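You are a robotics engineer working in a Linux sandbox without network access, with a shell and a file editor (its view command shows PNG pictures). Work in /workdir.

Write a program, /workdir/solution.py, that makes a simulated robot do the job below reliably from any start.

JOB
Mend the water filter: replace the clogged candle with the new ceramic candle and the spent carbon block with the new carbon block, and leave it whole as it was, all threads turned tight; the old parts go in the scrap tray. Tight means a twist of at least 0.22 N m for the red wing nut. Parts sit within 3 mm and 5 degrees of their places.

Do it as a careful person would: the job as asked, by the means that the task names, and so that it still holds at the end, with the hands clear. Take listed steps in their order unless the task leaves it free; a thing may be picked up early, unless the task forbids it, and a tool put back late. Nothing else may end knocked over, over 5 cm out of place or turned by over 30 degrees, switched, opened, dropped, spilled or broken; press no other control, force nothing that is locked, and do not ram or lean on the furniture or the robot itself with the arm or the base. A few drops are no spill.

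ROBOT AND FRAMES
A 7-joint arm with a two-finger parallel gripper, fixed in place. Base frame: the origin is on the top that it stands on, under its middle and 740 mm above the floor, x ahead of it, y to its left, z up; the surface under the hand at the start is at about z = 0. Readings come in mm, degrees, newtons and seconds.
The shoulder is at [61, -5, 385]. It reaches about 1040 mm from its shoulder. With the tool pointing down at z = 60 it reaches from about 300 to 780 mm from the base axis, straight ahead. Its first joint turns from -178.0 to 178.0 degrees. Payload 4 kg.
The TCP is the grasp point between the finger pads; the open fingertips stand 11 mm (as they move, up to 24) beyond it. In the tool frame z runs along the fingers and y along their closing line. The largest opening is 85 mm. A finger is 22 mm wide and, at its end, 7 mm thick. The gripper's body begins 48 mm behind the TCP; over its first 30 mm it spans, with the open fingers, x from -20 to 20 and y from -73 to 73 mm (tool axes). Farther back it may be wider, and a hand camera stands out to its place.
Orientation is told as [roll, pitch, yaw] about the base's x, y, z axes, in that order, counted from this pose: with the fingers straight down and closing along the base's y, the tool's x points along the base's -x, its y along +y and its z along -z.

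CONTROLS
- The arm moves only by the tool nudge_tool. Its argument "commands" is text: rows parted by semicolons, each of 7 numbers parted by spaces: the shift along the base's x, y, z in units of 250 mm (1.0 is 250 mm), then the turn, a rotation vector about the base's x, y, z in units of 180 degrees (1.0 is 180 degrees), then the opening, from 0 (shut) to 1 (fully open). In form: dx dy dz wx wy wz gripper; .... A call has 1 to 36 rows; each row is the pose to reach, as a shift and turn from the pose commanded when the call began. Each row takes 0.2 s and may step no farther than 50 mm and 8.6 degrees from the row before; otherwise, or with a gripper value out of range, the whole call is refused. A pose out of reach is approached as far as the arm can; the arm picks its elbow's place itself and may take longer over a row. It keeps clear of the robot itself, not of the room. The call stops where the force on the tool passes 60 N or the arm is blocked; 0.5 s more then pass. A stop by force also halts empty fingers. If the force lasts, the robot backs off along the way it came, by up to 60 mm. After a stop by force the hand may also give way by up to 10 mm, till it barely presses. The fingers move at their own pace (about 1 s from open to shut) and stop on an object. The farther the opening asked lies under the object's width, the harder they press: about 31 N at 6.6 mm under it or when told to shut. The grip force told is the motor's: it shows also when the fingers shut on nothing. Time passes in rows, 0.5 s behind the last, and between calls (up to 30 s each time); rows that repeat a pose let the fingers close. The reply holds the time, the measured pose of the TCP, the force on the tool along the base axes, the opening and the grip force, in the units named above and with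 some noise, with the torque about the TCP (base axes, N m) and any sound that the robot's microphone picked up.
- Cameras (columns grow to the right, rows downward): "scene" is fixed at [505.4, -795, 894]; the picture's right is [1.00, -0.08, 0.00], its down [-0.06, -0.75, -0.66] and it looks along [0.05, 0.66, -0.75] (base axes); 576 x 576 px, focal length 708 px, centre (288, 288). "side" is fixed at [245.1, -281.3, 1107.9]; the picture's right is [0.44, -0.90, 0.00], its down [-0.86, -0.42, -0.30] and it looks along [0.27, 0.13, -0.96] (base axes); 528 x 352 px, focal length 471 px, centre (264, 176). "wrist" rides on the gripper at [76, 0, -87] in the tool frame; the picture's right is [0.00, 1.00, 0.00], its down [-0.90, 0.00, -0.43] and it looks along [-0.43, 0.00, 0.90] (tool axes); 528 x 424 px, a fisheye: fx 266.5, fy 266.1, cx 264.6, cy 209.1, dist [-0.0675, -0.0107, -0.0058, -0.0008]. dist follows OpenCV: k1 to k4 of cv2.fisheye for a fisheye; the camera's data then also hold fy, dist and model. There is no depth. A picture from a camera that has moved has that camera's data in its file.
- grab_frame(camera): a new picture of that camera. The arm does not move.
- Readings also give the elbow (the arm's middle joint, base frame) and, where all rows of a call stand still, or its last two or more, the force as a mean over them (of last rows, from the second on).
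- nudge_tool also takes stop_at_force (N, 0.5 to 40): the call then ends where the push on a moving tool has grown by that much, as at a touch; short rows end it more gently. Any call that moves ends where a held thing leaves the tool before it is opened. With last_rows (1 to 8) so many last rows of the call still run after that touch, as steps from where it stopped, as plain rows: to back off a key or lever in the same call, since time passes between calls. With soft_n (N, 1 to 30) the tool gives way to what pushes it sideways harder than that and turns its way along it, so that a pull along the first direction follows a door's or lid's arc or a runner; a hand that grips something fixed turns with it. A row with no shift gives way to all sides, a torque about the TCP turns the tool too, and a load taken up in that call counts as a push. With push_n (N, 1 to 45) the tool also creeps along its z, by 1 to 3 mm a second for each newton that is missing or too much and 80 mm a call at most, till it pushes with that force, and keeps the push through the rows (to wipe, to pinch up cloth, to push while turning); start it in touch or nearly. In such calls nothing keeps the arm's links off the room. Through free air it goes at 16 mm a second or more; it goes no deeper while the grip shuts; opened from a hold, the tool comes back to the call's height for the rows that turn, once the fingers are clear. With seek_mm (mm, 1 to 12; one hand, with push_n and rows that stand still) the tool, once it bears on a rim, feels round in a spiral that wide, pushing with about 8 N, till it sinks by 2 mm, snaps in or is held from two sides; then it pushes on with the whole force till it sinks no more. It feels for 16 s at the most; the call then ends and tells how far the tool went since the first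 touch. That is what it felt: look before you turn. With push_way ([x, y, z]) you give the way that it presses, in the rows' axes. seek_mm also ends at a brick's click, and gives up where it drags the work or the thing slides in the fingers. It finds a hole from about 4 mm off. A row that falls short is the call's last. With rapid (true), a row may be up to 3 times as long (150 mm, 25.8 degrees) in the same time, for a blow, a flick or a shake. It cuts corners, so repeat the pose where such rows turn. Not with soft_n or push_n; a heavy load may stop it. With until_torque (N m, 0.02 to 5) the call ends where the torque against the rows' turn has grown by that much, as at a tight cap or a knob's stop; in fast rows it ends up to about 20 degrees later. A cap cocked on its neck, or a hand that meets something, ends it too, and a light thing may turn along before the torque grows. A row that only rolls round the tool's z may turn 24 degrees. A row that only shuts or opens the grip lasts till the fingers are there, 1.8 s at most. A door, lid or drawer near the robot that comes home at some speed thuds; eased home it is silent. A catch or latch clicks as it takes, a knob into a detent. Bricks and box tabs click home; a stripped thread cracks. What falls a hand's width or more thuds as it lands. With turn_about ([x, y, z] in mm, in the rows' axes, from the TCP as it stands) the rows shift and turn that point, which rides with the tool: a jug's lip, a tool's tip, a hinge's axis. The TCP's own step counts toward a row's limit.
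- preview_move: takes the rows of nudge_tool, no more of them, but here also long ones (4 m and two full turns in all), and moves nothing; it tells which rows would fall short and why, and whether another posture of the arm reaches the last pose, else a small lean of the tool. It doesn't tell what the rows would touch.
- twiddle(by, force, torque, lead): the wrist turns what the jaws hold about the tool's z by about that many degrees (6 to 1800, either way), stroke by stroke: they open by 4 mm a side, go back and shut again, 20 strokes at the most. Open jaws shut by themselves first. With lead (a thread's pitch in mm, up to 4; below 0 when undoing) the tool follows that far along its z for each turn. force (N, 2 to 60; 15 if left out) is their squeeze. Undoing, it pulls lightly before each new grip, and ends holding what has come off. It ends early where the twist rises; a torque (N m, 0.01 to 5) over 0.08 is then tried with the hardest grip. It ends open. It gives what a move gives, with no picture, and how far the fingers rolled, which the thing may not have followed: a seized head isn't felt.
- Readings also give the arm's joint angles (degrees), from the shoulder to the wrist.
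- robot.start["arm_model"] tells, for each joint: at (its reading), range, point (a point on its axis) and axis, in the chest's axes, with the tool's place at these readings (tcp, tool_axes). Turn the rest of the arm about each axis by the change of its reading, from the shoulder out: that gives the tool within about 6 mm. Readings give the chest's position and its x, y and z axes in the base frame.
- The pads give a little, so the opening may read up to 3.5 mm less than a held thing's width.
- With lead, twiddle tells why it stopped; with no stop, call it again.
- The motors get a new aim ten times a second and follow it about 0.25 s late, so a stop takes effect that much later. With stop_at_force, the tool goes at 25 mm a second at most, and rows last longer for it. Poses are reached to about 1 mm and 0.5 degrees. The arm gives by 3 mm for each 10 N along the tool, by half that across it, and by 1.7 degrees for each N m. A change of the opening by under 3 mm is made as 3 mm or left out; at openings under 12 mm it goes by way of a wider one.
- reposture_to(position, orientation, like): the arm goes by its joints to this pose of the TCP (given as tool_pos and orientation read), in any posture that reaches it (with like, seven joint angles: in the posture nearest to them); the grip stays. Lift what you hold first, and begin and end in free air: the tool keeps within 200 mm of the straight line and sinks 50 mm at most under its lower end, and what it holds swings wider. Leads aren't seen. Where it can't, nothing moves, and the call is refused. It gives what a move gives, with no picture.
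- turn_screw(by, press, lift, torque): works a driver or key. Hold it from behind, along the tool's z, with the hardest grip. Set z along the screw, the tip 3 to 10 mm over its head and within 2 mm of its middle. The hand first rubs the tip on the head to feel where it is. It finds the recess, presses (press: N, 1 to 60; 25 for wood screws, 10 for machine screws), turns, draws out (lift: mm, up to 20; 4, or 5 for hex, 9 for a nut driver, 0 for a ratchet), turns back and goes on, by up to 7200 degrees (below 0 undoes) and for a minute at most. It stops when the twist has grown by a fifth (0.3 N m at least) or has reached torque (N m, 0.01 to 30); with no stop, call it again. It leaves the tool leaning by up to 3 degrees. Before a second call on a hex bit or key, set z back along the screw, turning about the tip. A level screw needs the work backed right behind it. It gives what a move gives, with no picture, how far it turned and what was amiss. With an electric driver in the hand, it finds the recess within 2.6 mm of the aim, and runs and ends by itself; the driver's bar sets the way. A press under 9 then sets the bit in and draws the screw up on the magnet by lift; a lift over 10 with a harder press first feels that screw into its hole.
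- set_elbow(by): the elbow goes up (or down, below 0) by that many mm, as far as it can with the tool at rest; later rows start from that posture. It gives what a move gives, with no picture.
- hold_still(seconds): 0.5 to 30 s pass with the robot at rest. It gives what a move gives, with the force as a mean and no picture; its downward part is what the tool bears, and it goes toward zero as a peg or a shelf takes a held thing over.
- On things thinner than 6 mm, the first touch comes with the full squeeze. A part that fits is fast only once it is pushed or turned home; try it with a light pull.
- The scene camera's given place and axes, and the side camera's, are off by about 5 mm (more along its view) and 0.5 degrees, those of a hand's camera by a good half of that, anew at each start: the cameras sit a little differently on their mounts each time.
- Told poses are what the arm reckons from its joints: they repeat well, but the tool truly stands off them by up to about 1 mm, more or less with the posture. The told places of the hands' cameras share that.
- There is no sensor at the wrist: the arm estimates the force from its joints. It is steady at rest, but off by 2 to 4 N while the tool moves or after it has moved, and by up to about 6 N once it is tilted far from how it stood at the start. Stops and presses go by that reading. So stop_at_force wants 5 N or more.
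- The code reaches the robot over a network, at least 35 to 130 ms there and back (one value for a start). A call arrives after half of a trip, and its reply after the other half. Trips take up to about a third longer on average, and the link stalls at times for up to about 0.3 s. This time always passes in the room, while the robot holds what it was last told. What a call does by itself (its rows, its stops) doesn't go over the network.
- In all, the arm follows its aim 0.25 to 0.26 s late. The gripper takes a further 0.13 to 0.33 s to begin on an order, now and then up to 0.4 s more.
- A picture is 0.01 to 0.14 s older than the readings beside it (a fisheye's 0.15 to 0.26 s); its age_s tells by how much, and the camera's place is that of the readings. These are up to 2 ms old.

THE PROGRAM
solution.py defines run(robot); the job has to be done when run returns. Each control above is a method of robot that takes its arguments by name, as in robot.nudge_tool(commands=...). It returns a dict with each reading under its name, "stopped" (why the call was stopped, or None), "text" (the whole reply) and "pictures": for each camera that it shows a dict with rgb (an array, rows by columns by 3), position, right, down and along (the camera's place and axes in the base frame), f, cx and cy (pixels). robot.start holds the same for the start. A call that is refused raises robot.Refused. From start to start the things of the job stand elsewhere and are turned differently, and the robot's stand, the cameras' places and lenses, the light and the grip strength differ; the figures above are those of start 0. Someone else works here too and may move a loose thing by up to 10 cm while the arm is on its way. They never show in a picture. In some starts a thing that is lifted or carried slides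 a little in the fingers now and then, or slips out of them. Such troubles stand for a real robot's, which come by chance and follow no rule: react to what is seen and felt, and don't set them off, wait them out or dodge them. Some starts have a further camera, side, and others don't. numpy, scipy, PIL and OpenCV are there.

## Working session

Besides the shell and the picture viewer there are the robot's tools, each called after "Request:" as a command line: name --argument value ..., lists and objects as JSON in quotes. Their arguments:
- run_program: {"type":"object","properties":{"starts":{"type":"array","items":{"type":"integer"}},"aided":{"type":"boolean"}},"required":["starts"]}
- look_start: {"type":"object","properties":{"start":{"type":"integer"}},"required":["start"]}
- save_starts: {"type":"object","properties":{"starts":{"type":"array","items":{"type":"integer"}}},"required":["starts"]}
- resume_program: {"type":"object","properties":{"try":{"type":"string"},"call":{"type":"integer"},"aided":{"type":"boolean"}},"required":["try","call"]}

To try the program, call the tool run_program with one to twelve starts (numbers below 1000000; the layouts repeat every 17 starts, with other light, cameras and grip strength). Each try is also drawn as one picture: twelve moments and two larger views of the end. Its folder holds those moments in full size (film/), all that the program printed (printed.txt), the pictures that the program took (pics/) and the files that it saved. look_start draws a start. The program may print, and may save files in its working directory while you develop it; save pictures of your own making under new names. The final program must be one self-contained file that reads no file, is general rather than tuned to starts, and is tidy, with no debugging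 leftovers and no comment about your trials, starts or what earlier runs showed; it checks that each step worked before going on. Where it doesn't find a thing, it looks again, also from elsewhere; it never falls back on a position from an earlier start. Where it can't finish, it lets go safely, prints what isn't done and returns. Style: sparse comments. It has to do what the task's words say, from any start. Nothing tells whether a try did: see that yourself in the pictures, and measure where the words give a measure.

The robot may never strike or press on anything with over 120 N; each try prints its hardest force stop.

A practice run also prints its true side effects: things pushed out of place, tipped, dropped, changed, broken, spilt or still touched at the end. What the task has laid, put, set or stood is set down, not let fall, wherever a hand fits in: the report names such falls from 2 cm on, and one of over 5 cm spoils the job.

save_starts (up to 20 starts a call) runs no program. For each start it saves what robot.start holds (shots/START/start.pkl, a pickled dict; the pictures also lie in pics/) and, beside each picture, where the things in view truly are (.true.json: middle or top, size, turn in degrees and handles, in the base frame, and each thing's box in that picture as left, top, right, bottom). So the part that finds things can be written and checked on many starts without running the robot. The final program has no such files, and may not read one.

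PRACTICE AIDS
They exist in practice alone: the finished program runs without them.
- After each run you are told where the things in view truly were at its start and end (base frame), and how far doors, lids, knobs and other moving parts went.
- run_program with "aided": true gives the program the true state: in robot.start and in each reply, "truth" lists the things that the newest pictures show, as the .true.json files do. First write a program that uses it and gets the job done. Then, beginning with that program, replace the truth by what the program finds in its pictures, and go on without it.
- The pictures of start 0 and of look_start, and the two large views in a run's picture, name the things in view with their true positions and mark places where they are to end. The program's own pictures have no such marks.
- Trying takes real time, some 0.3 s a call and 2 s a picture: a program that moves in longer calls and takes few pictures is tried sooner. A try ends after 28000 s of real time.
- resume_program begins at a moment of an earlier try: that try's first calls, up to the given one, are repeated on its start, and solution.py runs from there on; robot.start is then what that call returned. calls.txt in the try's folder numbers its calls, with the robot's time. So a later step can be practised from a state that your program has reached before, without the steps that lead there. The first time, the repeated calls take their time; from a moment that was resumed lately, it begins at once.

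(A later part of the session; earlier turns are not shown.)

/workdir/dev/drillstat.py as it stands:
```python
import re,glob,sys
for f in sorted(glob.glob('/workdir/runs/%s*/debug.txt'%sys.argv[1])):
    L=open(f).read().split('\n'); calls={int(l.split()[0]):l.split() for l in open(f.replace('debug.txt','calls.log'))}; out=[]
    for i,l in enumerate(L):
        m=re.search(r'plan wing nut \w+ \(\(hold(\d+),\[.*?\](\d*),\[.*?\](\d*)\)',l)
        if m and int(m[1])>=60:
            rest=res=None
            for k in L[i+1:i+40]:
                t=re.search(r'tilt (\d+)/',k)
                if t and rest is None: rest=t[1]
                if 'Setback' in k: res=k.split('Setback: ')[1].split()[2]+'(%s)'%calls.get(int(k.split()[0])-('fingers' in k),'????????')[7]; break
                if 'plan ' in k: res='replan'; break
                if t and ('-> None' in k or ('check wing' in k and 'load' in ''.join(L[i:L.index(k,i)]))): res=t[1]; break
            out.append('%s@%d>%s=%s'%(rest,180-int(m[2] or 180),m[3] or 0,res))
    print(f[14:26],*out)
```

Request:
run_program --starts '[153,157,158,159,160,161]' --aided true

```text
start 153: the program ran to its end; ended at 1330 s after 585 calls; force stops 0; side effects: none; picture: runs/033_start153/film.png
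truly, at the start (base frame, mm): filter base middle [614.0, -102.0, 94.0], turned -56.0 degrees; new ceramic candle middle [274.0, -116.0, 55.0], turned 129.0 degrees; filter bell middle [572.0, -51.0, 98.0], turned -56.0 degrees; new carbon block middle [454.0, 81.0, 54.0], turned 12.0 degrees; filter bell middle [636.0, -145.0, 98.0], turned -56.0 degrees; clamp bar middle [604.0, -98.0, 163.0], turned -56.0 degrees; red wing nut middle [604.0, -98.0, 178.0], turned -56.0 degrees; clogged candle middle [572.0, -51.0, 85.0], turned -56.0 degrees; spent carbon block middle [636.0, -145.0, 84.0], turned -56.0 degrees; twin scrap top [757.0, -375.0, 4.0], turned -45.0 degrees; leaflet middle [535.0, 298.0, 133.0], turned -48.0 degrees
truly, at the end (base frame, mm): filter base middle [614.0, -102.0, 94.0], turned -56.0 degrees; new ceramic candle middle [274.0, -116.0, 55.0], turned 129.0 degrees; filter bell middle [572.0, -51.0, 98.0], turned -56.0 degrees; new carbon block middle [454.0, 81.0, 54.0], turned 12.0 degrees; filter bell middle [636.0, -145.0, 98.0], turned -56.0 degrees; clamp bar middle [604.0, -98.0, 163.0], turned -56.0 degrees; red wing nut middle [520.0, -422.0, 9.0], turned 165.0 degrees; clogged candle middle [572.0, -51.0, 85.0], turned -56.0 degrees; spent carbon block middle [636.0, -145.0, 84.0], turned -56.0 degrees; twin scrap top [757.0, -375.0, 4.0], turned -45.0 degrees; scrap tray middle [757.0, -375.0, 18.0], turned -45.0 degrees
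drill 0: lean 124 ->  tilt 0/0, 39 calls
drill 1: lean 0 ->  tilt 0/0, 0 calls
drill 2: lean 124 ->  tilt 0/0, 76 calls
drill 3: lean 0 ->  tilt 0/0, 0 calls
drill 4: lean 0 ->  tilt 0/0, 0 calls
drill 5: lean 124 ->  tilt 0/0, 42 calls
drill 6: lean 95 ->  tilt 0/0, 40 calls
sim 1330 s, real 1737 s

start 157: the program ran to its end; ended at 1093 s after 478 calls; force stops 0; side effects: none; picture: runs/033_start157/film.png
truly, at the start (base frame, mm): filter base middle [494.0, -206.0, 94.0], turned -67.0 degrees; new ceramic candle middle [596.0, 40.0, 55.0], turned 23.0 degrees; filter bell middle [463.0, -148.0, 98.0], turned -67.0 degrees; new carbon block middle [379.0, -27.0, 54.0], turned 76.0 degrees; filter bell middle [508.0, -253.0, 98.0], turned -67.0 degrees; clamp bar middle [485.0, -200.0, 163.0], turned -67.0 degrees; red wing nut middle [485.0, -200.0, 178.0], turned -67.0 degrees; clogged candle middle [463.0, -148.0, 85.0], turned -67.0 degrees; spent carbon block middle [508.0, -253.0, 84.0], turned -67.0 degrees; twin scrap top [757.0, -375.0, 4.0], turned -45.0 degrees
truly, at the end (base frame, mm): filter base middle [494.0, -206.0, 94.0], turned -67.0 degrees; new ceramic candle middle [596.0, 40.0, 55.0], turned 23.0 degrees; filter bell middle [463.0, -148.0, 98.0], turned -67.0 degrees; new carbon block middle [379.0, -27.0, 54.0], turned 76.0 degrees; filter bell middle [507.0, -253.0, 98.0], turned -67.0 degrees; clamp bar middle [485.0, -200.0, 163.0], turned -67.0 degrees; red wing nut middle [319.0, -260.0, 9.0], turned 53.0 degrees; clogged candle middle [463.0, -148.0, 85.0], turned -67.0 degrees; spent carbon block middle [508.0, -253.0, 84.0], turned -67.0 degrees; twin scrap top [757.0, -375.0, 4.0], turned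 -45.0 degrees
drill 0: lean 95 ->  tilt 0/0, 25 calls
drill 1: lean 0 ->  tilt 0/0, 0 calls
drill 2: lean 0 ->  tilt 0/0, 0 calls
drill 3: lean 124 ->  tilt 0/0, 40 calls
drill 4: lean 0 ->  tilt 0/0, 0 calls
drill 5: lean 124 ->  tilt 0/0, 38 calls
drill 6: lean 0 ->  tilt 0/0, 0 calls
sim 1093 s, real 1438 s

start 158: the program ran to its end; ended at 1145 s after 526 calls; force stops 0; side effects: none; picture: runs/033_start158/film.png
truly, at the start (base frame, mm): filter base middle [608.0, -118.0, 94.0], turned -21.0 degrees; new ceramic candle middle [534.0, 108.0, 55.0], turned 123.0 degrees; filter bell middle [544.0, -100.0, 98.0], turned -21.0 degrees; new carbon block middle [382.0, -127.0, 54.0], turned 156.0 degrees; filter bell middle [650.0, -142.0, 98.0], turned -21.0 degrees; clamp bar middle [597.0, -121.0, 163.0], turned -21.0 degrees; red wing nut middle [597.0, -121.0, 178.0], turned -21.0 degrees; clogged candle middle [544.0, -100.0, 85.0], turned -21.0 degrees; spent carbon block middle [650.0, -142.0, 84.0], turned -21.0 degrees; twin scrap top [757.0, -375.0, 4.0], turned -45.0 degrees; leaflet middle [673.0, 217.0, 133.0], turned -35.0 degrees
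truly, at the end (base frame, mm): filter base middle [608.0, -118.0, 94.0], turned -21.0 degrees; new ceramic candle middle [534.0, 108.0, 55.0], turned 123.0 degrees; filter bell middle [544.0, -100.0, 98.0], turned -21.0 degrees; new carbon block middle [382.0, -127.0, 54.0], turned 156.0 degrees; filter bell middle [650.0, -142.0, 98.0], turned -21.0 degrees; clamp bar middle [597.0, -121.0, 163.0], turned -21.0 degrees; red wing nut middle [582.0, -343.0, 9.0], turned -159.0 degrees; clogged candle middle [544.0, -100.0, 85.0], turned -21.0 degrees; spent carbon block middle [650.0, -142.0, 84.0], turned -21.0 degrees; twin scrap top [757.0, -375.0, 4.0], turned -45.0 degrees; scrap tray middle [757.0, -375.0, 18.0], turned -45.0 degrees
drill 0: lean 95 ->  tilt 0/0, 39 calls
drill 1: lean 0 ->  tilt 0/0, 0 calls
drill 2: lean 0 ->  tilt 0/0, 0 calls
drill 3: lean 95 ->  tilt 0/0, 25 calls
drill 4: lean 95 ->  tilt 0/0, 28 calls
drill 5: lean 95 ->  tilt 0/0, 39 calls
drill 6: lean 0 ->  tilt 0/0, 0 calls
sim 1145 s, real 1536 s

start 159: the program ran to its end; ended at 2009 s after 904 calls; force stops 0; side effects: none; picture: runs/033_start159/film.png
truly, at the start (base frame, mm): filter base middle [408.0, -102.0, 94.0], turned -48.0 degrees; new ceramic candle middle [296.0, 157.0, 55.0], turned 168.0 degrees; filter bell middle [359.0, -58.0, 98.0], turned -48.0 degrees; new carbon block middle [244.0, 44.0, 54.0], turned -165.0 degrees; filter bell middle [435.0, -143.0, 98.0], turned -48.0 degrees; clamp bar middle [397.0, -100.0, 163.0], turned -48.0 degrees; red wing nut middle [397.0, -100.0, 178.0], turned -48.0 degrees; clogged candle middle [359.0, -58.0, 85.0], turned -48.0 degrees; spent carbon block middle [435.0, -143.0, 84.0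], turned -48.0 degrees; twin scrap top [651.0, -269.0, 4.0], turned -45.0 degrees; leaflet middle [535.0, 332.0, 133.0], turned -55.0 degrees
truly, at the end (base frame, mm): filter base middle [408.0, -102.0, 94.0], turned -48.0 degrees; new ceramic candle middle [296.0, 157.0, 55.0], turned 168.0 degrees; filter bell middle [359.0, -58.0, 98.0], turned -48.0 degrees; new carbon block middle [244.0, 44.0, 54.0], turned -165.0 degrees; filter bell middle [435.0, -143.0, 98.0], turned -48.0 degrees; clamp bar middle [397.0, -100.0, 163.0], turned -48.0 degrees; red wing nut middle [396.0, -340.0, 9.0], turned -161.0 degrees; clogged candle middle [359.0, -58.0, 85.0], turned -48.0 degrees; spent carbon block middle [435.0, -143.0, 84.0], turned -48.0 degrees; twin scrap top [651.0, -269.0, 4.0], turned -45.0 degrees; scrap tray middle [651.0, -269.0, 18.0], turned -45.0 degrees
drill 0: lean 95 ->  tilt 0/0, 24 calls
drill 1: lean 0 ->  tilt 0/0, 0 calls
drill 2: lean 124 ->  tilt 0/0, 40 calls
drill 3: lean 124 ->  tilt 0/0, 63 calls
drill 4: lean 95 ->  tilt 0/0, 24 calls
drill 5: lean 95 ->  tilt 0/0, 318 calls
drill 6: lean 95 ->  tilt 0/0, 25 calls
sim 2009 s, real 2568 s

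start 160: the program ran to its end; ended at 671 s after 285 calls; force stops 0; side effects: twin nut on the floor; picture: runs/033_start160/film.png
truly, at the start (base frame, mm): filter base middle [289.0, -276.0, 94.0], turned -16.0 degrees; new ceramic candle middle [190.0, -108.0, 20.0], turned -91.0 degrees; filter bell middle [224.0, -264.0, 98.0], turned -16.0 degrees; new carbon block middle [454.0, -105.0, 54.0], turned 19.0 degrees; filter bell middle [333.0, -296.0, 98.0], turned -16.0 degrees; clamp bar middle [279.0, -280.0, 163.0], turned -16.0 degrees; red wing nut middle [279.0, -280.0, 178.0], turned -16.0 degrees; clogged candle middle [224.0, -264.0, 85.0], turned -16.0 degrees; spent carbon block middle [333.0, -296.0, 84.0], turned -16.0 degrees; twin scrap top [615.0, -375.0, 4.0], turned -45.0 degrees
truly, at the end (base frame, mm): filter base middle [289.0, -276.0, 94.0], turned -16.0 degrees; new ceramic candle middle [190.0, -108.0, 20.0], turned -91.0 degrees; filter bell middle [224.0, -264.0, 98.0], turned -16.0 degrees; new carbon block middle [454.0, -105.0, 54.0], turned 19.0 degrees; filter bell middle [333.0, -296.0, 98.0], turned -16.0 degrees; clamp bar middle [279.0, -280.0, 163.0], turned -16.0 degrees; clogged candle middle [224.0, -264.0, 85.0], turned -16.0 degrees; spent carbon block middle [333.0, -296.0, 84.0], turned -16.0 degrees; twin scrap top [615.0, -375.0, 4.0], turned -45.0 degrees; scrap tray middle [615.0, -375.0, 18.0], turned -45.0 degrees
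drill 0: the wing nut is not to be found
sim 671 s, real 938 s

start 161: the program ran to its end; ended at 1537 s after 679 calls; force stops 0; side effects: none; picture: runs/033_start161/film.png
truly, at the start (base frame, mm): filter base middle [430.0, -263.0, 94.0], turned -59.0 degrees; new ceramic candle middle [349.0, -36.0, 55.0], turned 96.0 degrees; filter bell middle [390.0, -210.0, 98.0], turned -59.0 degrees; new carbon block middle [284.0, 46.0, 54.0], turned -4.0 degrees; filter bell middle [449.0, -307.0, 98.0], turned -59.0 degrees; clamp bar middle [420.0, -259.0, 163.0], turned -59.0 degrees; red wing nut middle [420.0, -259.0, 178.0], turned -59.0 degrees; clogged candle middle [390.0, -210.0, 85.0], turned -59.0 degrees; spent carbon block middle [449.0, -307.0, 84.0], turned -59.0 degrees; twin scrap top [686.0, -445.0, 4.0], turned -45.0 degrees
truly, at the end (base frame, mm): filter base middle [430.0, -263.0, 94.0], turned -59.0 degrees; new ceramic candle middle [349.0, -36.0, 55.0], turned 96.0 degrees; filter bell middle [390.0, -210.0, 98.0], turned -59.0 degrees; new carbon block middle [284.0, 46.0, 54.0], turned -4.0 degrees; filter bell middle [449.0, -307.0, 98.0], turned -59.0 degrees; clamp bar middle [420.0, -259.0, 163.0], turned -59.0 degrees; red wing nut middle [428.0, -507.0, 9.0], turned -60.0 degrees; clogged candle middle [390.0, -210.0, 85.0], turned -59.0 degrees; spent carbon block middle [449.0, -307.0, 84.0], turned -59.0 degrees; twin scrap top [686.0, -445.0, 4.0], turned -45.0 degrees; scrap tray middle [686.0, -445.0, 18.0], turned -45.0 degrees
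drill 0: lean 0 ->  tilt 0/0, 0 calls
drill 1: lean 0 ->  tilt 0/0, 0 calls
drill 2: lean 0 ->  tilt 0/0, 0 calls
drill 3: lean 0 ->  tilt 0/0, 0 calls
drill 4: lean 124 ->  tilt 0/0, 113 calls
drill 5: lean 124 ->  tilt 0/0, 119 calls
drill 6: lean 124 ->  tilt 0/0, 38 calls
sim 1537 s, real 1987 s
```

```bash
cd /workdir && python3 dev/drillstat.py 033; awk '/DRILL start 5/,/DRILL start 6/' runs/033_start159/debug.txt | grep "plan\|Setback\|-> None" | cut -c1-150 | head -30; grep "plan\|Setback\|-> None\|guesses\|!!" runs/033_start160/debug.txt | tail -8 | cut -c1-170
```

```text
033_start153 124@54>30=0 124@24>40=no(?) 124@24>40=0 124@44>40=0 95@35>15=0
033_start157 95@55>0=0 124@24>40=0 124@54>30=0
033_start158 95@25>30=0 95@35>0=0 95@55>0=0 95@25>15=0
033_start159 95@45>0=0 124@24>40=0 124@14>95=95 95@45>0=0 95@45>0=0 95@5>40=missed(18.7) 124@16>95=124 124@44>40=no(?) 124@44>40=no(?) 124@44>40=nut(0.0) 124@14>95=95 95@55>0=missed(18.4) 124@14>95=124 124@24>40=0 95@45>0=0
033_start160 95@55>0=no(40.7)
033_start161 124@54>30=nut(4.5) 124@16>95=124 124@44>40=0 124@44>40=no(?) 124@44>40=nut(22.7) 124@54>30=0 124@34>30=0
 524 1136    plan wing nut table ((hold60,[580.0, -529.3, 22.9]175,[517.1, -425.0, 5.1]40),table)
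 535 1166  Setback: the fingers missed the wing nut.
 552 1213  -> None [597.5, -541.2, 11.2]124 err [0.4, 1.4, -0.8] tilt 124/124
 552 1213    plan wing nut table ((hold60,[597.5, -541.6, 24.0]164,[513.7, -426.3, 8.4]95),table)
 592 1308    -> None [519.7, -419.1, 11.2]124 err [0.5, 1.5, -0.8] tilt 124/124
 592 1308    plan wing nut table ((hold60,[531.3, -409.7, 23.1]136,[517.1, -425.0, 5.1]40),table)
 605 1338  Setback: there is no free way for the arm.
 629 1388  -> None [520.0, -419.2, 11.2]124 err [0.8, 1.5, -0.8] tilt 124/124
 629 1388    plan wing nut table ((hold60,[531.6, -409.7, 23.1]136,[517.1, -425.0, 5.1]40),table)
 642 1418  Setback: there is no free way for the arm.
 666 1468  -> None [520.2, -419.0, 11.2]124 err [0.0, 1.7, -0.8] tilt 124/124
 666 1468    plan wing nut table ((hold60,[531.9, -409.5, 23.1]136,[517.1, -425.0, 5.1]40),table)
 678 1498  Setback: the wing nut slipped out.
 698 1539  -> None [544.5, -416.4, 11.2]124 err [0.6, 1.4, -0.8] tilt 124/124
 698 1539    plan wing nut table ((hold60,[552.3, -418.8, 23.8]166,[524.5, -412.2, 8.4]95),table)
 738 1630    -> None [525.4, -419.6, 8.4]95 err [0.2, 1.0, -0.3] tilt 95/95
 738 1630    plan wing nut table ((hold60,[513.1, -432.4, 21.2]125,[520.0, -420.0, 0.0]),table)
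 748 1660  Setback: the fingers missed the wing nut.
 766 1707  -> None [535.8, -428.7, 11.2]124 err [0.3, 1.3, -0.8] tilt 124/124
 766 1707    plan wing nut table ((hold60,[540.8, -435.2, 23.8]166,[524.5, -412.2, 8.4]95),table)
 805 1787    -> None [516.3, -423.1, 11.2]124 err [0.6, 1.6, -0.8] tilt 124/124
 805 1787    plan wing nut table ((hold60,[513.9, -433.5, 24.3]156,[495.9, -424.1, 5.1]40),table)
 842 1880    -> None [491.5, -425.3, 0.0] err [0.5, 1.7, 0.0] tilt 0/0
 842 1880  plan wing nut table ((hold0,[491.5, -425.3, 26.0],[500.0, -420.0, 0.0]),table)
 876 1961  -> None [315.4, -390.1, 8.4]95 err [0.2, 1.0, -0.3] tilt 95/95
 182  409  -> None [291.8, -431.2, 8.4]95 err [-0.7, -0.7, -0.3] tilt 95/95
 182  409    plan wing nut table ((hold60,[274.8, -426.1, 21.2]125,[420.0, -480.0, 0.0]),table)
 198  445  Setback: there is no free way for the arm.
 207  469      !! ['heard: thud', 'stopped in row 5: the held thing left the tool; the commanded pose is now the measured one']
 208  471      !! ['heard: thud, thud']
 217  500    guesses wing nut 2
 248  571    guesses wing nut 8
 276  641    guesses wing nut 12
```

```bash
cd /workdir && wc -l src/*.py && cat build.sh && cat src/c_hand.py
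```

```text
  413 src/a_geometry.py
  161 src/b_room.py
  237 src/c_hand.py
  418 src/c_view.py
  170 src/d_eyes.py
  117 src/d_plan.py
  335 src/e_job.py
 1851 total
cd /workdir; cat src/a_geometry.py src/b_room.py src/c_view.py src/c_hand.py src/d_plan.py src/d_eyes.py src/e_job.py > solution.py
[ -n "$1" ] && cat dev/spy.py >> solution.py
[ "$1" = fault ] && cat dev/fault.py >> solution.py
python3 -c "exec(open('solution.py').read())"


# ---------------------------------------------------------------- moving

TOLD_AXES = np.diag([-1.0, 1.0, -1.0])
ABOVE_ALL = TALLEST + 100


class Hand:
    """Moves the arm, and keeps track of its pose and of what it holds."""

    def __init__(self, robot, room):
        self.robot, self.room = robot, room
        self.read(robot.start)
        self.aim = self.pose
        self.opening = min(self.gap, 85.0)
        self.held = self.grip = None

    def read(self, reply):
        self.pose = shift(*reply["tool_pos"])
        self.pose[:3, :3] = Rotation.from_euler("xyz", reply["orientation"], degrees=True).as_matrix() @ TOLD_AXES
        self.joints = np.array(reply["joint angles"], float)
        self.gap = reply["finger_gap"]
        self.twist = reply["moment"][2]
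        self.stopped = reply["stopped"]

    def spin(self):
        """How far the hand is rolled from the middle of its range."""
        return wrap(bearing(self.aim[:2, 0]) - azimuth(self.aim[:3, 3]))

    def settle(self, target):
        """Note where a move ended; True if it got there."""
        arrived = not self.stopped and norm(self.pose[:3, 3] - target[:3, 3]) < 5
        self.aim = target if arrived else self.pose
        if self.held:
            if self.gap < self.held.hold.width - 5:
                self.lose()
            self.held.pose = self.pose @ self.grip
        return arrived

    def lose(self):
        part, self.held = self.held, None
        part.pose = self.pose @ self.grip
        raise Slipped("the %s slipped out" % part.name)

    def rows(self, steps, **options):
        """steps are (shift, rotation vector) from the commanded pose."""
        text = "; ".join(" ".join("%.5f" % v for v in (*np.divide(d, 250), *np.divide(w, 180), self.opening / 85))
                         for d, w in steps)
        try:
            self.read(self.robot.nudge_tool(commands=text, **options))
        except self.robot.Refused as refusal:
            raise Setback("a move was refused (%s)" % refusal)

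    def line(self, target, step=30.0, angle=8.0, **options):
        """Go straight to a pose; True if nothing stopped the hand."""
        start = self.aim
        d = target[:3, 3] - start[:3, 3]
        w = Rotation.from_matrix(target[:3, :3] @ start[:3, :3].T).as_rotvec(degrees=True)
        n = int(np.clip(np.ceil(max(norm(d) / step, norm(w) / angle)), 1, 36))
        self.rows([(d * k / n, w * k / n) for k in range(1, n + 1)], **options)
        arrived = self.settle(target)
        if not arrived and "stop_at_force" in options and norm(d) > 0:
            self.aim = shift(*unit(d) * (unit(d) @ (self.pose[:3, 3] - target[:3, 3]))) @ target
        return arrived

    def feel(self, target, force=7.0):
        return self.line(target, step=5.0, stop_at_force=force)

    def roll(self, angle, rise=0.0, step=22.5, **options):
        """Turn about the upright through the TCP."""
        p = self.aim[:3, 3]
        target = shift(*p) @ shift(z=rise) @ rz(angle) @ shift(*-p) @ self.aim
        n = int(np.ceil(max(abs(angle) / step, min(abs(rise) / 0.5, abs(angle) / 8)))) or 1
        self.rows([((0, 0, rise * k / n), (0, 0, angle * k / n)) for k in range(1, n + 1)], **options)
        return self.settle(target)

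    def open(self, gap):
        if abs(gap - self.opening) > 1:
            self.opening = gap
            self.rows([((0, 0, 0), (0, 0, 0))])
            if self.stopped:
                self.aim = self.pose

    def come_to_rest(self):
        for _ in range(6):
            before = self.pose
            self.read(self.robot.hold_still(seconds=0.5))
            if norm(self.pose[:3, 3] - before[:3, 3]) < 0.4:
                break
        self.settle(self.aim)

    def rise_to(self, z):
        for raised in lifted(self.aim, z):
            self.line(raised, step=20)

    def mean_twist(self, count=8):
        twists = []
        for _ in range(count):
            self.read(self.robot.hold_still(seconds=0.5))
            twists.append(self.twist)
        return np.mean(twists)

    def take(self, part):
        """Note that the fingers hold a part, which lines it up between them."""
        grip = inv(self.pose) @ part.pose
        if part is self.room.bar:
            grip = rz(90 - (bearing(grip[:2, 0]) + 90) % 180) @ grip
        self.held, self.grip = part, shift(y=-(grip @ part.hold.frame)[1, 3]) @ grip

    def release(self, gap):
        self.held = None
        self.open(gap)

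    def balls(self):
        balls = hand_balls(self.gap)
        if self.held:
            load = self.held.balls()
            balls = np.vstack([balls, np.column_stack([apply(self.grip, load[:, :3]), load[:, 3]])])
        return balls

    def swing(self, target):
        """Go to a pose by the joints; where the arm refuses that, follow the same way in rows."""
        goal = joints_for(target)
        told = Rotation.from_matrix(target[:3, :3] @ TOLD_AXES).as_euler("xyz", degrees=True)
        try:
            self.read(self.robot.reposture_to(position=target[:3, 3].tolist(), orientation=told.tolist(), like=goal.tolist()))
            arrived = self.settle(target)
        except self.robot.Refused:
            arrived = all(self.line(T) for T in joint_way(self.joints, goal, self.pose, 3)[0] + [target])
        if not arrived:
            raise Setback("the arm was stopped on its way")

    def route_cost(self, stops):
        """Cost of going through some poses: time, height and nearness to things."""
        q, here, poses, cost = self.joints, self.pose, [], 0.0
        for stop in stops:
            goal, line = joints_for(stop), here[:3, 3] - stop[:3, 3]
            if goal is None:
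                return np.inf
            if upright_leg(here, stop):
                leg, span = [shift(*line * t) @ stop for t in np.linspace(1, 0, int(norm(line) / 20) + 2)[1:]], norm(line) / 8
                if joints_for(leg[len(leg) // 2]) is None:
                    return np.inf
                usual = joints_for(here)
                goal = q if usual is None else goal + q - usual  # a straight move keeps the elbow's swing
            else:
                leg, span = joint_way(q, goal, here)
            off = np.array([T[:3, 3] for T in leg]) - stop[:3, 3]
            if norm(np.cross(off, unit(line))).max() > 170 or off[:, 2].min() < min(0, line[2]) - 40:
                return np.inf
            poses += leg
            cost += 1 + span / 20 + 0.3 * wrist_cost(goal)
            q, here = goal, stop
        clear = self.room.clearances(poses, self.balls(), skip=[self.held]).min(axis=0)
        ends = self.room.clearances([self.pose, stops[-1]], self.balls(), skip=[self.held]).min(axis=0)
        if clear.min() < min(6.0, ends[0] - 1.5, max(ends[1], -3) - 1.5):
            return np.inf
        height_cost = (0.05 if self.held else 0.005) * max(T[2, 3] for T in poses)
        return cost + height_cost + 0.03 * np.sum(np.maximum(22 - clear, 0) ** 2)

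    def route_to(self, target):
        """The stops on a way through free air, no higher than need be."""
        routes = [[target]]
        for z in np.arange(min(self.pose[2, 3], target[2, 3]) + 30, 560, 35):
            first, last = lifted(self.aim, z), lifted(target, z)
            routes += [first + [target], last + [target], first + last + [target]]
            for half in halfway(first[0] if first else self.aim, last[0] if last else target):
                routes += [first + [half] + last + [target], first + [half, target], [half] + last + [target]]
        costs = [self.route_cost(route) for route in routes]
        if min(costs) == np.inf:
            raise NoWay("there is no free way for the arm")
        return routes[int(np.argmin(costs))]

    def travel(self, target):
        if upright_leg(self.pose, target) and norm(self.pose[:3, 3] - target[:3, 3]) < 20:
            return self.line(target)
        if min(self.pose[2, 3], target[2, 3]) > ABOVE_ALL and not self.held:
            return self.swing(target)
        for _ in range(6):
            for stop in self.route_to(target):
                if upright_leg(self.pose, stop):
                    if not self.line(stop):
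                        raise Setback("the arm was stopped on its way")
                elif self.route_cost([stop]) < np.inf:
                    self.swing(stop)
                else:
                    break
            else:
                return True
        raise NoWay("there is no free way for the arm")


def lifted(T, z):
    """The pose raised to z and drawn into reach, as a list of at most one pose."""
    if z < T[2, 3] + 10:
        return []
    outward = np.append(unit(T[:2, 3] - SHOULDER[:2]), 0)
    for pull in (0, 20, -20, 45, -45, 80, -80, 130, 190, 260):
        raised = shift(*-pull * outward) @ up(T, z - T[2, 3])
        if joints_for(raised) is not None:
            return [raised]
    return []


def backed(T, distance):
    """The tool drawn upward, square to the fingers' closing line."""
    return shift(*distance * unit((0, 0, 1) - T[2, 1] * T[:3, 1])) @ T


def upright_leg(A, B):
    """Whether the way from one pose to the other is a steep, straight line."""
    d = B[:3, 3] - A[:3, 3]
    return np.abs(A[:3, :3] - B[:3, :3]).max() < 0.03 and norm(d[:2]) < abs(d[2]) + 10


def halfway(A, B):
    """Poses between two others: by the joints, and with the tool pointing down at their height."""
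    a, b = joints_for(A), joints_for(B)
    if a is None or b is None:
        return []
    middle = tool_at((a + b) / 2)
    upright = shift(*middle[:2, 3], max(A[2, 3], B[2, 3])) @ pointing(azimuth(middle[:3, 3]) + (a[6] + b[6]) / 2)
    return [middle, upright]


def joint_way(q, goal, here, coarseness=1):
    """The tool's poses while the joints turn evenly to goal, and the largest turn."""
    error = here[:3, 3] - tool_at(q)[:3, 3]
    span = np.abs(goal - q).max()
    n = int(max(norm(tool_at(goal)[:3, 3] - here[:3, 3]) / 20, span / 8) / coarseness) + 2
    return [shift(*error * (1 - t)) @ tool_at(q + (goal - q) * t) for t in np.linspace(0, 1, n)[1:]], span


def wrist_cost(q):
    """A wrist that is twisted sideways or stretched out makes for wide swings."""
    return 0.4 * max(abs(q[4]) - 25, 0) + 0.5 * max(25 - q[5], 0)
```

```bash
cd /workdir && cat src/e_job.py
```

```text
# ---------------------------------------------------------------- the job

NUT_OPENING = 52.0
NUT_PULL = 2.2
TIGHT = 0.38
MOST_SLIDE = 14.0


class Job:
    def __init__(self, robot):
        self.room = Room()
        self.hand = Hand(robot, self.room)
        self.eyes = Eyes(robot, self.hand, self.room)

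    def steps(self):
        """Each step as its name, its part and an action that tells whether the step is done."""
        room = self.room
        moves = [("set out", part, "table") for part in room.new]
        moves += [("take off", part, "table") for part in [room.nut, room.bar] + room.bells]
        for old, new in zip(room.old, room.new):
            moves += [("scrap", old, "tray"), ("fit", new, "filter")]
        moves += [("put back", part, "filter") for part in room.bells + [room.bar, room.nut]]
        return ([("find the things", None, self.eyes.survey)]
                + [("%s the %s" % (verb, part.name), part, functools.partial(self.carry, part, place)) for verb, part, place in moves]
                + [("tighten the wing nut", room.nut, self.tighten), ("check the result", None, self.inspect)])

    def persist(self, part, action):
        """Repeat an action till it is done; after a setback, get clear and find the part anew."""
        upset = False
        for _ in range(12):
            try:
                if upset:
                    self.get_clear()
                    if part:
                        self.eyes.find(part)
                upset = False
                if action():
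                    return
            except Setback as setback:
                print("Setback: %s." % setback)
                upset = True
        raise GiveUp("it went wrong too often")

    def get_clear(self):
        """Put down what the hand holds, open it and raise it."""
        hand = self.hand
        if hand.held:
            self.set_down()
        hand.open(max(hand.opening, NUT_OPENING))
        if hand.aim[2, 3] < 200:
            hand.line(backed(hand.aim, 40), step=15)
        hand.rise_to(max(hand.aim[2, 3] + 30, 250))

    def set_down(self):
        """Put the held part on the table or, failing that, lower it till it rests and let go."""
        hand, part = self.hand, self.hand.held
        try:
            self.lift(part)
            self.put(part, self.free_spot_for(part), "table")
        except (Setback, GiveUp):
            with contextlib.suppress(Slipped):
                while hand.held and hand.feel(up(hand.aim, -100)):
                    pass
            hand.release(part.hold.opening)

    def whereabouts(self, part):
        room = self.room
        off = inv(room.seat(part)) @ part.pose
        highest = THREAD_TOP - NUT_SEAT + 3 if part is room.nut else 2.5
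        if norm(off[:2, 3]) < 3 and -2.5 < off[2, 3] < highest and lean(off) < 5:
            return "filter"
        if all(room.holder(point) is room.tray for point in apply(part.pose, part.balls()[:, :3])):
            return "tray"
        is_free = room.holder(part.middle()) is None and part.standing()
        return "table" if is_free and (part not in room.new or handy(room, part)) else None

    def carry(self, part, place):
        """Move a part toward the table, the tray or its seat in the filter; True if it is there already."""
        if self.whereabouts(part) == place:
            return True
        if part is self.room.nut and self.whereabouts(part) == "filter":
            self.unscrew()
            self.put(part, self.free_spot_for(part), "table")
        else:
            self.put(part, *self.pick(part, place))
        if lean(part.pose) < 10:
            self.eyes.check(part)
        else:
            self.eyes.find(part)
        return False

    def plan(self, part, place):
        """A move and the place where it ends; where no grip suits both ends, that is a stop on the table."""
        room, move = self.room, None
        if place == "filter" and part.standing():
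            move = plan_move(room, part, [(0, room.seat(part))], precise=True)
        elif place == "tray":
            move = plan_move(room, part, room.tray_spots(part))
        if move:
            return move, place
        move = plan_move(room, part, room.free_spots(part, 8 if part.standing() else 24), part.tips)
        if not move:
            raise GiveUp("the %s cannot be reached" % part.name)
        return move, "table"

    def free_spot_for(self, held):
        options = [(cost + pose_cost(self.room, held, held.hold, spot @ rz(spin) @ inv(self.hand.grip), HOVER), spot @ rz(spin))
                   for cost, spot in self.room.free_spots(held, 4) for spin in ANY_WAY]
        cost, goal = min(options, key=lambda option: option[0], default=(np.inf, None))
        if cost == np.inf:
            raise GiveUp("there is no room for the " + held.name)
        return goal

    def pick(self, part, place):
        """Take a part and lift it free. Returns where it is to go: a pose and a place."""
        hand, eyes = self.hand, self.eyes
        for attempt in range(6):
            (part.hold, T, goal), target = self.plan(part, place)
            grip, holder = inv(part.pose) @ T, self.room.holder(goal[:3, 3])
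            goal = goal if holder is None else inv(holder.pose) @ goal
            hand.open(part.hold.opening)
            hand.travel(backed(T, HOVER))
            if eyes.check(part) > 8:
                continue
            T = above_floor(part, part.hold, part.pose @ grip)
            hand.travel(backed(T, HOVER - 10))
            if not hand.feel(T):
                part.failed_grips.append(T)
                raise Setback("the hand met something on its way to the " + part.name)
            if eyes.confirm(part, [eyes.look()], 0.6 * SURE) or attempt > 2:
                break
            hand.line(backed(T, HOVER), step=20)
        else:
            raise Setback("the %s does not stay put" % part.name)
        better = above_floor(part, part.hold, part.pose @ grip)
        if norm(better[:3, 3] - T[:3, 3]) > 2:
            hand.feel(better)
        hand.open(0)
        if not -4.5 < hand.gap - part.hold.width < 3.5:
            part.failed_grips.append(T)
            hand.open(part.hold.opening)
            raise Setback("the fingers missed the " + part.name)
        hand.take(part)
        origin, taken = part.pose, hand.grip
        self.lift(part)
        if norm((hand.grip - taken)[:3, 3]) > MOST_SLIDE:
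            self.lower(part, origin)
            raise Setback("the %s hangs too loosely" % part.name)
        return goal if holder is None else holder.pose @ goal, target

    def lift(self, part):
        """Raise the held part till it is seen to hang free."""
        free = part.pose[2, 3] + rise_for(self.room, part, part.pose)
        for _ in range(3):
            self.hand.line(up(self.hand.aim, free - part.pose[2, 3]), step=12)
            self.eyes.check_load()
            if part.pose[2, 3] > free - 4:
                break

    def lower(self, part, goal):
        """Lower the held part till it rests, let go and draw the hand up."""
        hand = self.hand
        if hand.feel(up(goal @ inv(hand.grip), -6)):
            hand.feel(up(hand.aim, -20))
        self.let_go(part, goal)

    def let_go(self, part, goal):
        hand = self.hand
        hand.release(part.hold.opening)
        part.pose = shift(*(part.pose - goal)[:2, 3]) @ goal
        above = backed(hand.aim, HOVER)
        hand.line(hand.aim @ shift(z=-10), step=10)
        hand.line(above, step=15)

    def put(self, part, goal, place):
        hand, room = self.hand, self.room
        if place == "filter" and part is room.nut:
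            goal = up(goal, THREAD_TOP - NUT_SEAT)
        rise = rise_for(room, part, goal)
        holder = {"filter": room.base, "tray": room.tray}.get(place)
        for _ in range(4):
            hand.travel(up(goal, rise) @ inv(hand.grip))
            before = np.eye(4) if holder is None else holder.pose
            moved = self.eyes.check_load(holder)
            goal = goal if holder is None else holder.pose @ inv(before) @ goal
            if moved < 8:
                break
        hand.travel(up(goal, rise) @ inv(hand.grip))
        if place == "filter":
            self.insert(part, goal, rise)
        else:
            self.lower(part, goal)

    def insert(self, part, goal, rise):
        """Lower the held part into its seat; where it lands on a rim, try again a little shifted or turned."""
        hand = self.hand
        reach = {Nut: 1.0, Bar: 1.0, Bell: 2.0}.get(type(part), 3.0)

        def high():
            return part.pose[2, 3] - goal[2, 3]

        start = rise - 8
        for dx, dy, _ in np.vstack([np.zeros(3), circle(1.2 * reach, 0, sides=6), circle(2.4 * reach, 0, sides=10)]):
            on_rod = part is self.room.bar and high() < 20
            aim = (goal @ rz(dx) if on_rod else shift(dx, dy) @ goal) @ inv(hand.grip)
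            hand.line(up(aim, start), step=10)
            hand.feel(up(aim, -5))
            if high() > 2.5:
                self.eyes.check_load()
            if part is self.room.bar and 2.5 < high() < 12:
                hand.feel(up(hand.aim, -high() - 7), 16)
            if high() < 2.5:
                return self.let_go(part, goal)
            start = high() + 4
            hand.line(up(hand.aim, 4), step=10)
        raise Setback("the %s does not go into its seat" % part.name)

    def reach_nut(self, way):
        """Put the open fingers round the nut's hub, with room for a stroke either way round."""
        hand, nut = self.hand, self.room.nut
        hand.open(NUT_OPENING)
        for _ in range(4):
            ahead = azimuth(nut.pose[:3, 3])
            spin = (bearing(nut.pose[:2, 0]) - ahead + 90 + 50 * way) % 180 - 90 - 50 * way
            x, y = self.room.base.pose[:2, 3]
            T = shift(x, y, nut.pose[2, 3]) @ grip_pose(nut.hold, ahead + spin, 0)
            hand.travel(up(T, 40))
            if self.eyes.check(nut) < 2 and norm(hand.pose[:2, 3] - (x, y)) < 3:
                break
        if self.whereabouts(nut) != "filter" or not hand.feel(T):
            raise Setback("the hand does not get round the wing nut")

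    def pinch_nut(self):
        self.hand.open(0)
        if not 12 < self.hand.gap < 24:
            raise Setback("the fingers missed the wing nut")

    def turn_nut(self, angle, pull=0.0, **options):
        """Turn the pinched nut and follow its thread; True if nothing stopped the hand."""
        hand, nut = self.hand, self.room.nut
        before = hand.spin()
        rise = np.clip(nut.pose[2, 3] + PITCH * angle / 360, NUT_SEAT, THREAD_TOP) - nut.pose[2, 3]
        arrived = hand.roll(angle, rise + pull, **options)
        nut.pose = up(nut.pose, rise) @ rz(hand.spin() - before)
        return arrived

    def unscrew(self):
        """Turn the nut under a light pull, half a turn at a time, till it follows the pull."""
        hand, nut = self.hand, self.room.nut
        self.reach_nut(1)
        for _ in range(24):
            self.pinch_nut()
            aim, height = hand.aim[2, 3] - nut.pose[2, 3], hand.pose[2, 3] - nut.pose[2, 3]
            self.turn_nut(90 - hand.spin(), NUT_PULL)
            if hand.pose[2, 3] - nut.pose[2, 3] - height > 0.5 * NUT_PULL:
                hand.roll(-15, NUT_PULL, step=5)
                hand.roll(15, step=5)
                if hand.pose[2, 3] - nut.pose[2, 3] - height > 1.3 * NUT_PULL:
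                    break
            hand.line(up(hand.aim, nut.pose[2, 3] + aim - hand.aim[2, 3]))
            hand.open(NUT_OPENING)
            hand.roll(-180)
        else:
            raise GiveUp("the nut does not come free")
        nut.pose = hand.pose @ inv(grip_pose(nut.hold, 0, 0))
        hand.take(nut)
        hand.roll(-90, 10)
        self.lift(nut)

    def tighten(self):
        """Run the nut down in half turns, and the last of its thread in small steps."""
        hand, nut = self.hand, self.room.nut
        if not self.carry(nut, "filter"):
            return False
        self.reach_nut(-1)
        for _ in range(24):
            angle = 90 + hand.spin()
            if nut.pose[2, 3] - NUT_SEAT > PITCH * (0.6 + angle / 360):
                self.pinch_nut()
                if not self.turn_nut(-angle, until_torque=0.7):
                    raise Setback("the wing nut sticks")
            elif self.careful_stroke(angle):
                hand.line(up(hand.aim, HOVER), step=15)
                return True
            hand.open(NUT_OPENING)
            hand.roll(180)
        raise GiveUp("the nut does not get tight")

    def careful_stroke(self, angle):
        """Turn in small steps; True, with the fingers open, once the nut has resisted enough."""
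        hand = self.hand
        rest = hand.mean_twist()
        self.pinch_nut()
        count = int(np.ceil(angle / 10))
        for _ in range(count):
            self.turn_nut(-angle / count, step=5)
            if hand.twist - rest > TIGHT:
                loaded = hand.mean_twist()
                if loaded - rest > TIGHT:
                    hand.open(NUT_OPENING)
                    rest = hand.mean_twist()
                    if loaded - rest > TIGHT:
                        return True
                    self.pinch_nut()
        return False

    def inspect(self):
        """A last look at the clamp and into the tray; an old part that has left the tray goes back in."""
        room, eyes = self.room, self.eyes
        self.hand.open(85)
        for holder, place, parts in ((room.base, "filter", [room.nut, room.bar]), (room.tray, "tray", room.old)):
            views = [view for heading in (-60, 60) for view in eyes.look_at(holder.middle(), 250, heading)]
            eyes.confirm(holder, views)
            for part in parts:
                if not eyes.confirm(part, views, 0.6 * SURE) or self.whereabouts(part) != place:
                    eyes.find(part)
        if any(self.whereabouts(part) != "filter" for part in (room.nut, room.bar)):
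            raise GiveUp("the clamp is out of place")
        return all(self.carry(part, "tray") for part in room.old)


def run(robot):
    job = Job(robot)
    steps = job.steps()
    for n, (_, part, action) in enumerate(steps):
        try:
            job.persist(part, action)
        except GiveUp as trouble:
            with contextlib.suppress(Setback):
                job.get_clear()
            print("Stopped: %s. Not done: %s." % (trouble, "; ".join(name for name, _, _ in steps[n:])))
            return
    print("The filter is mended.")
```

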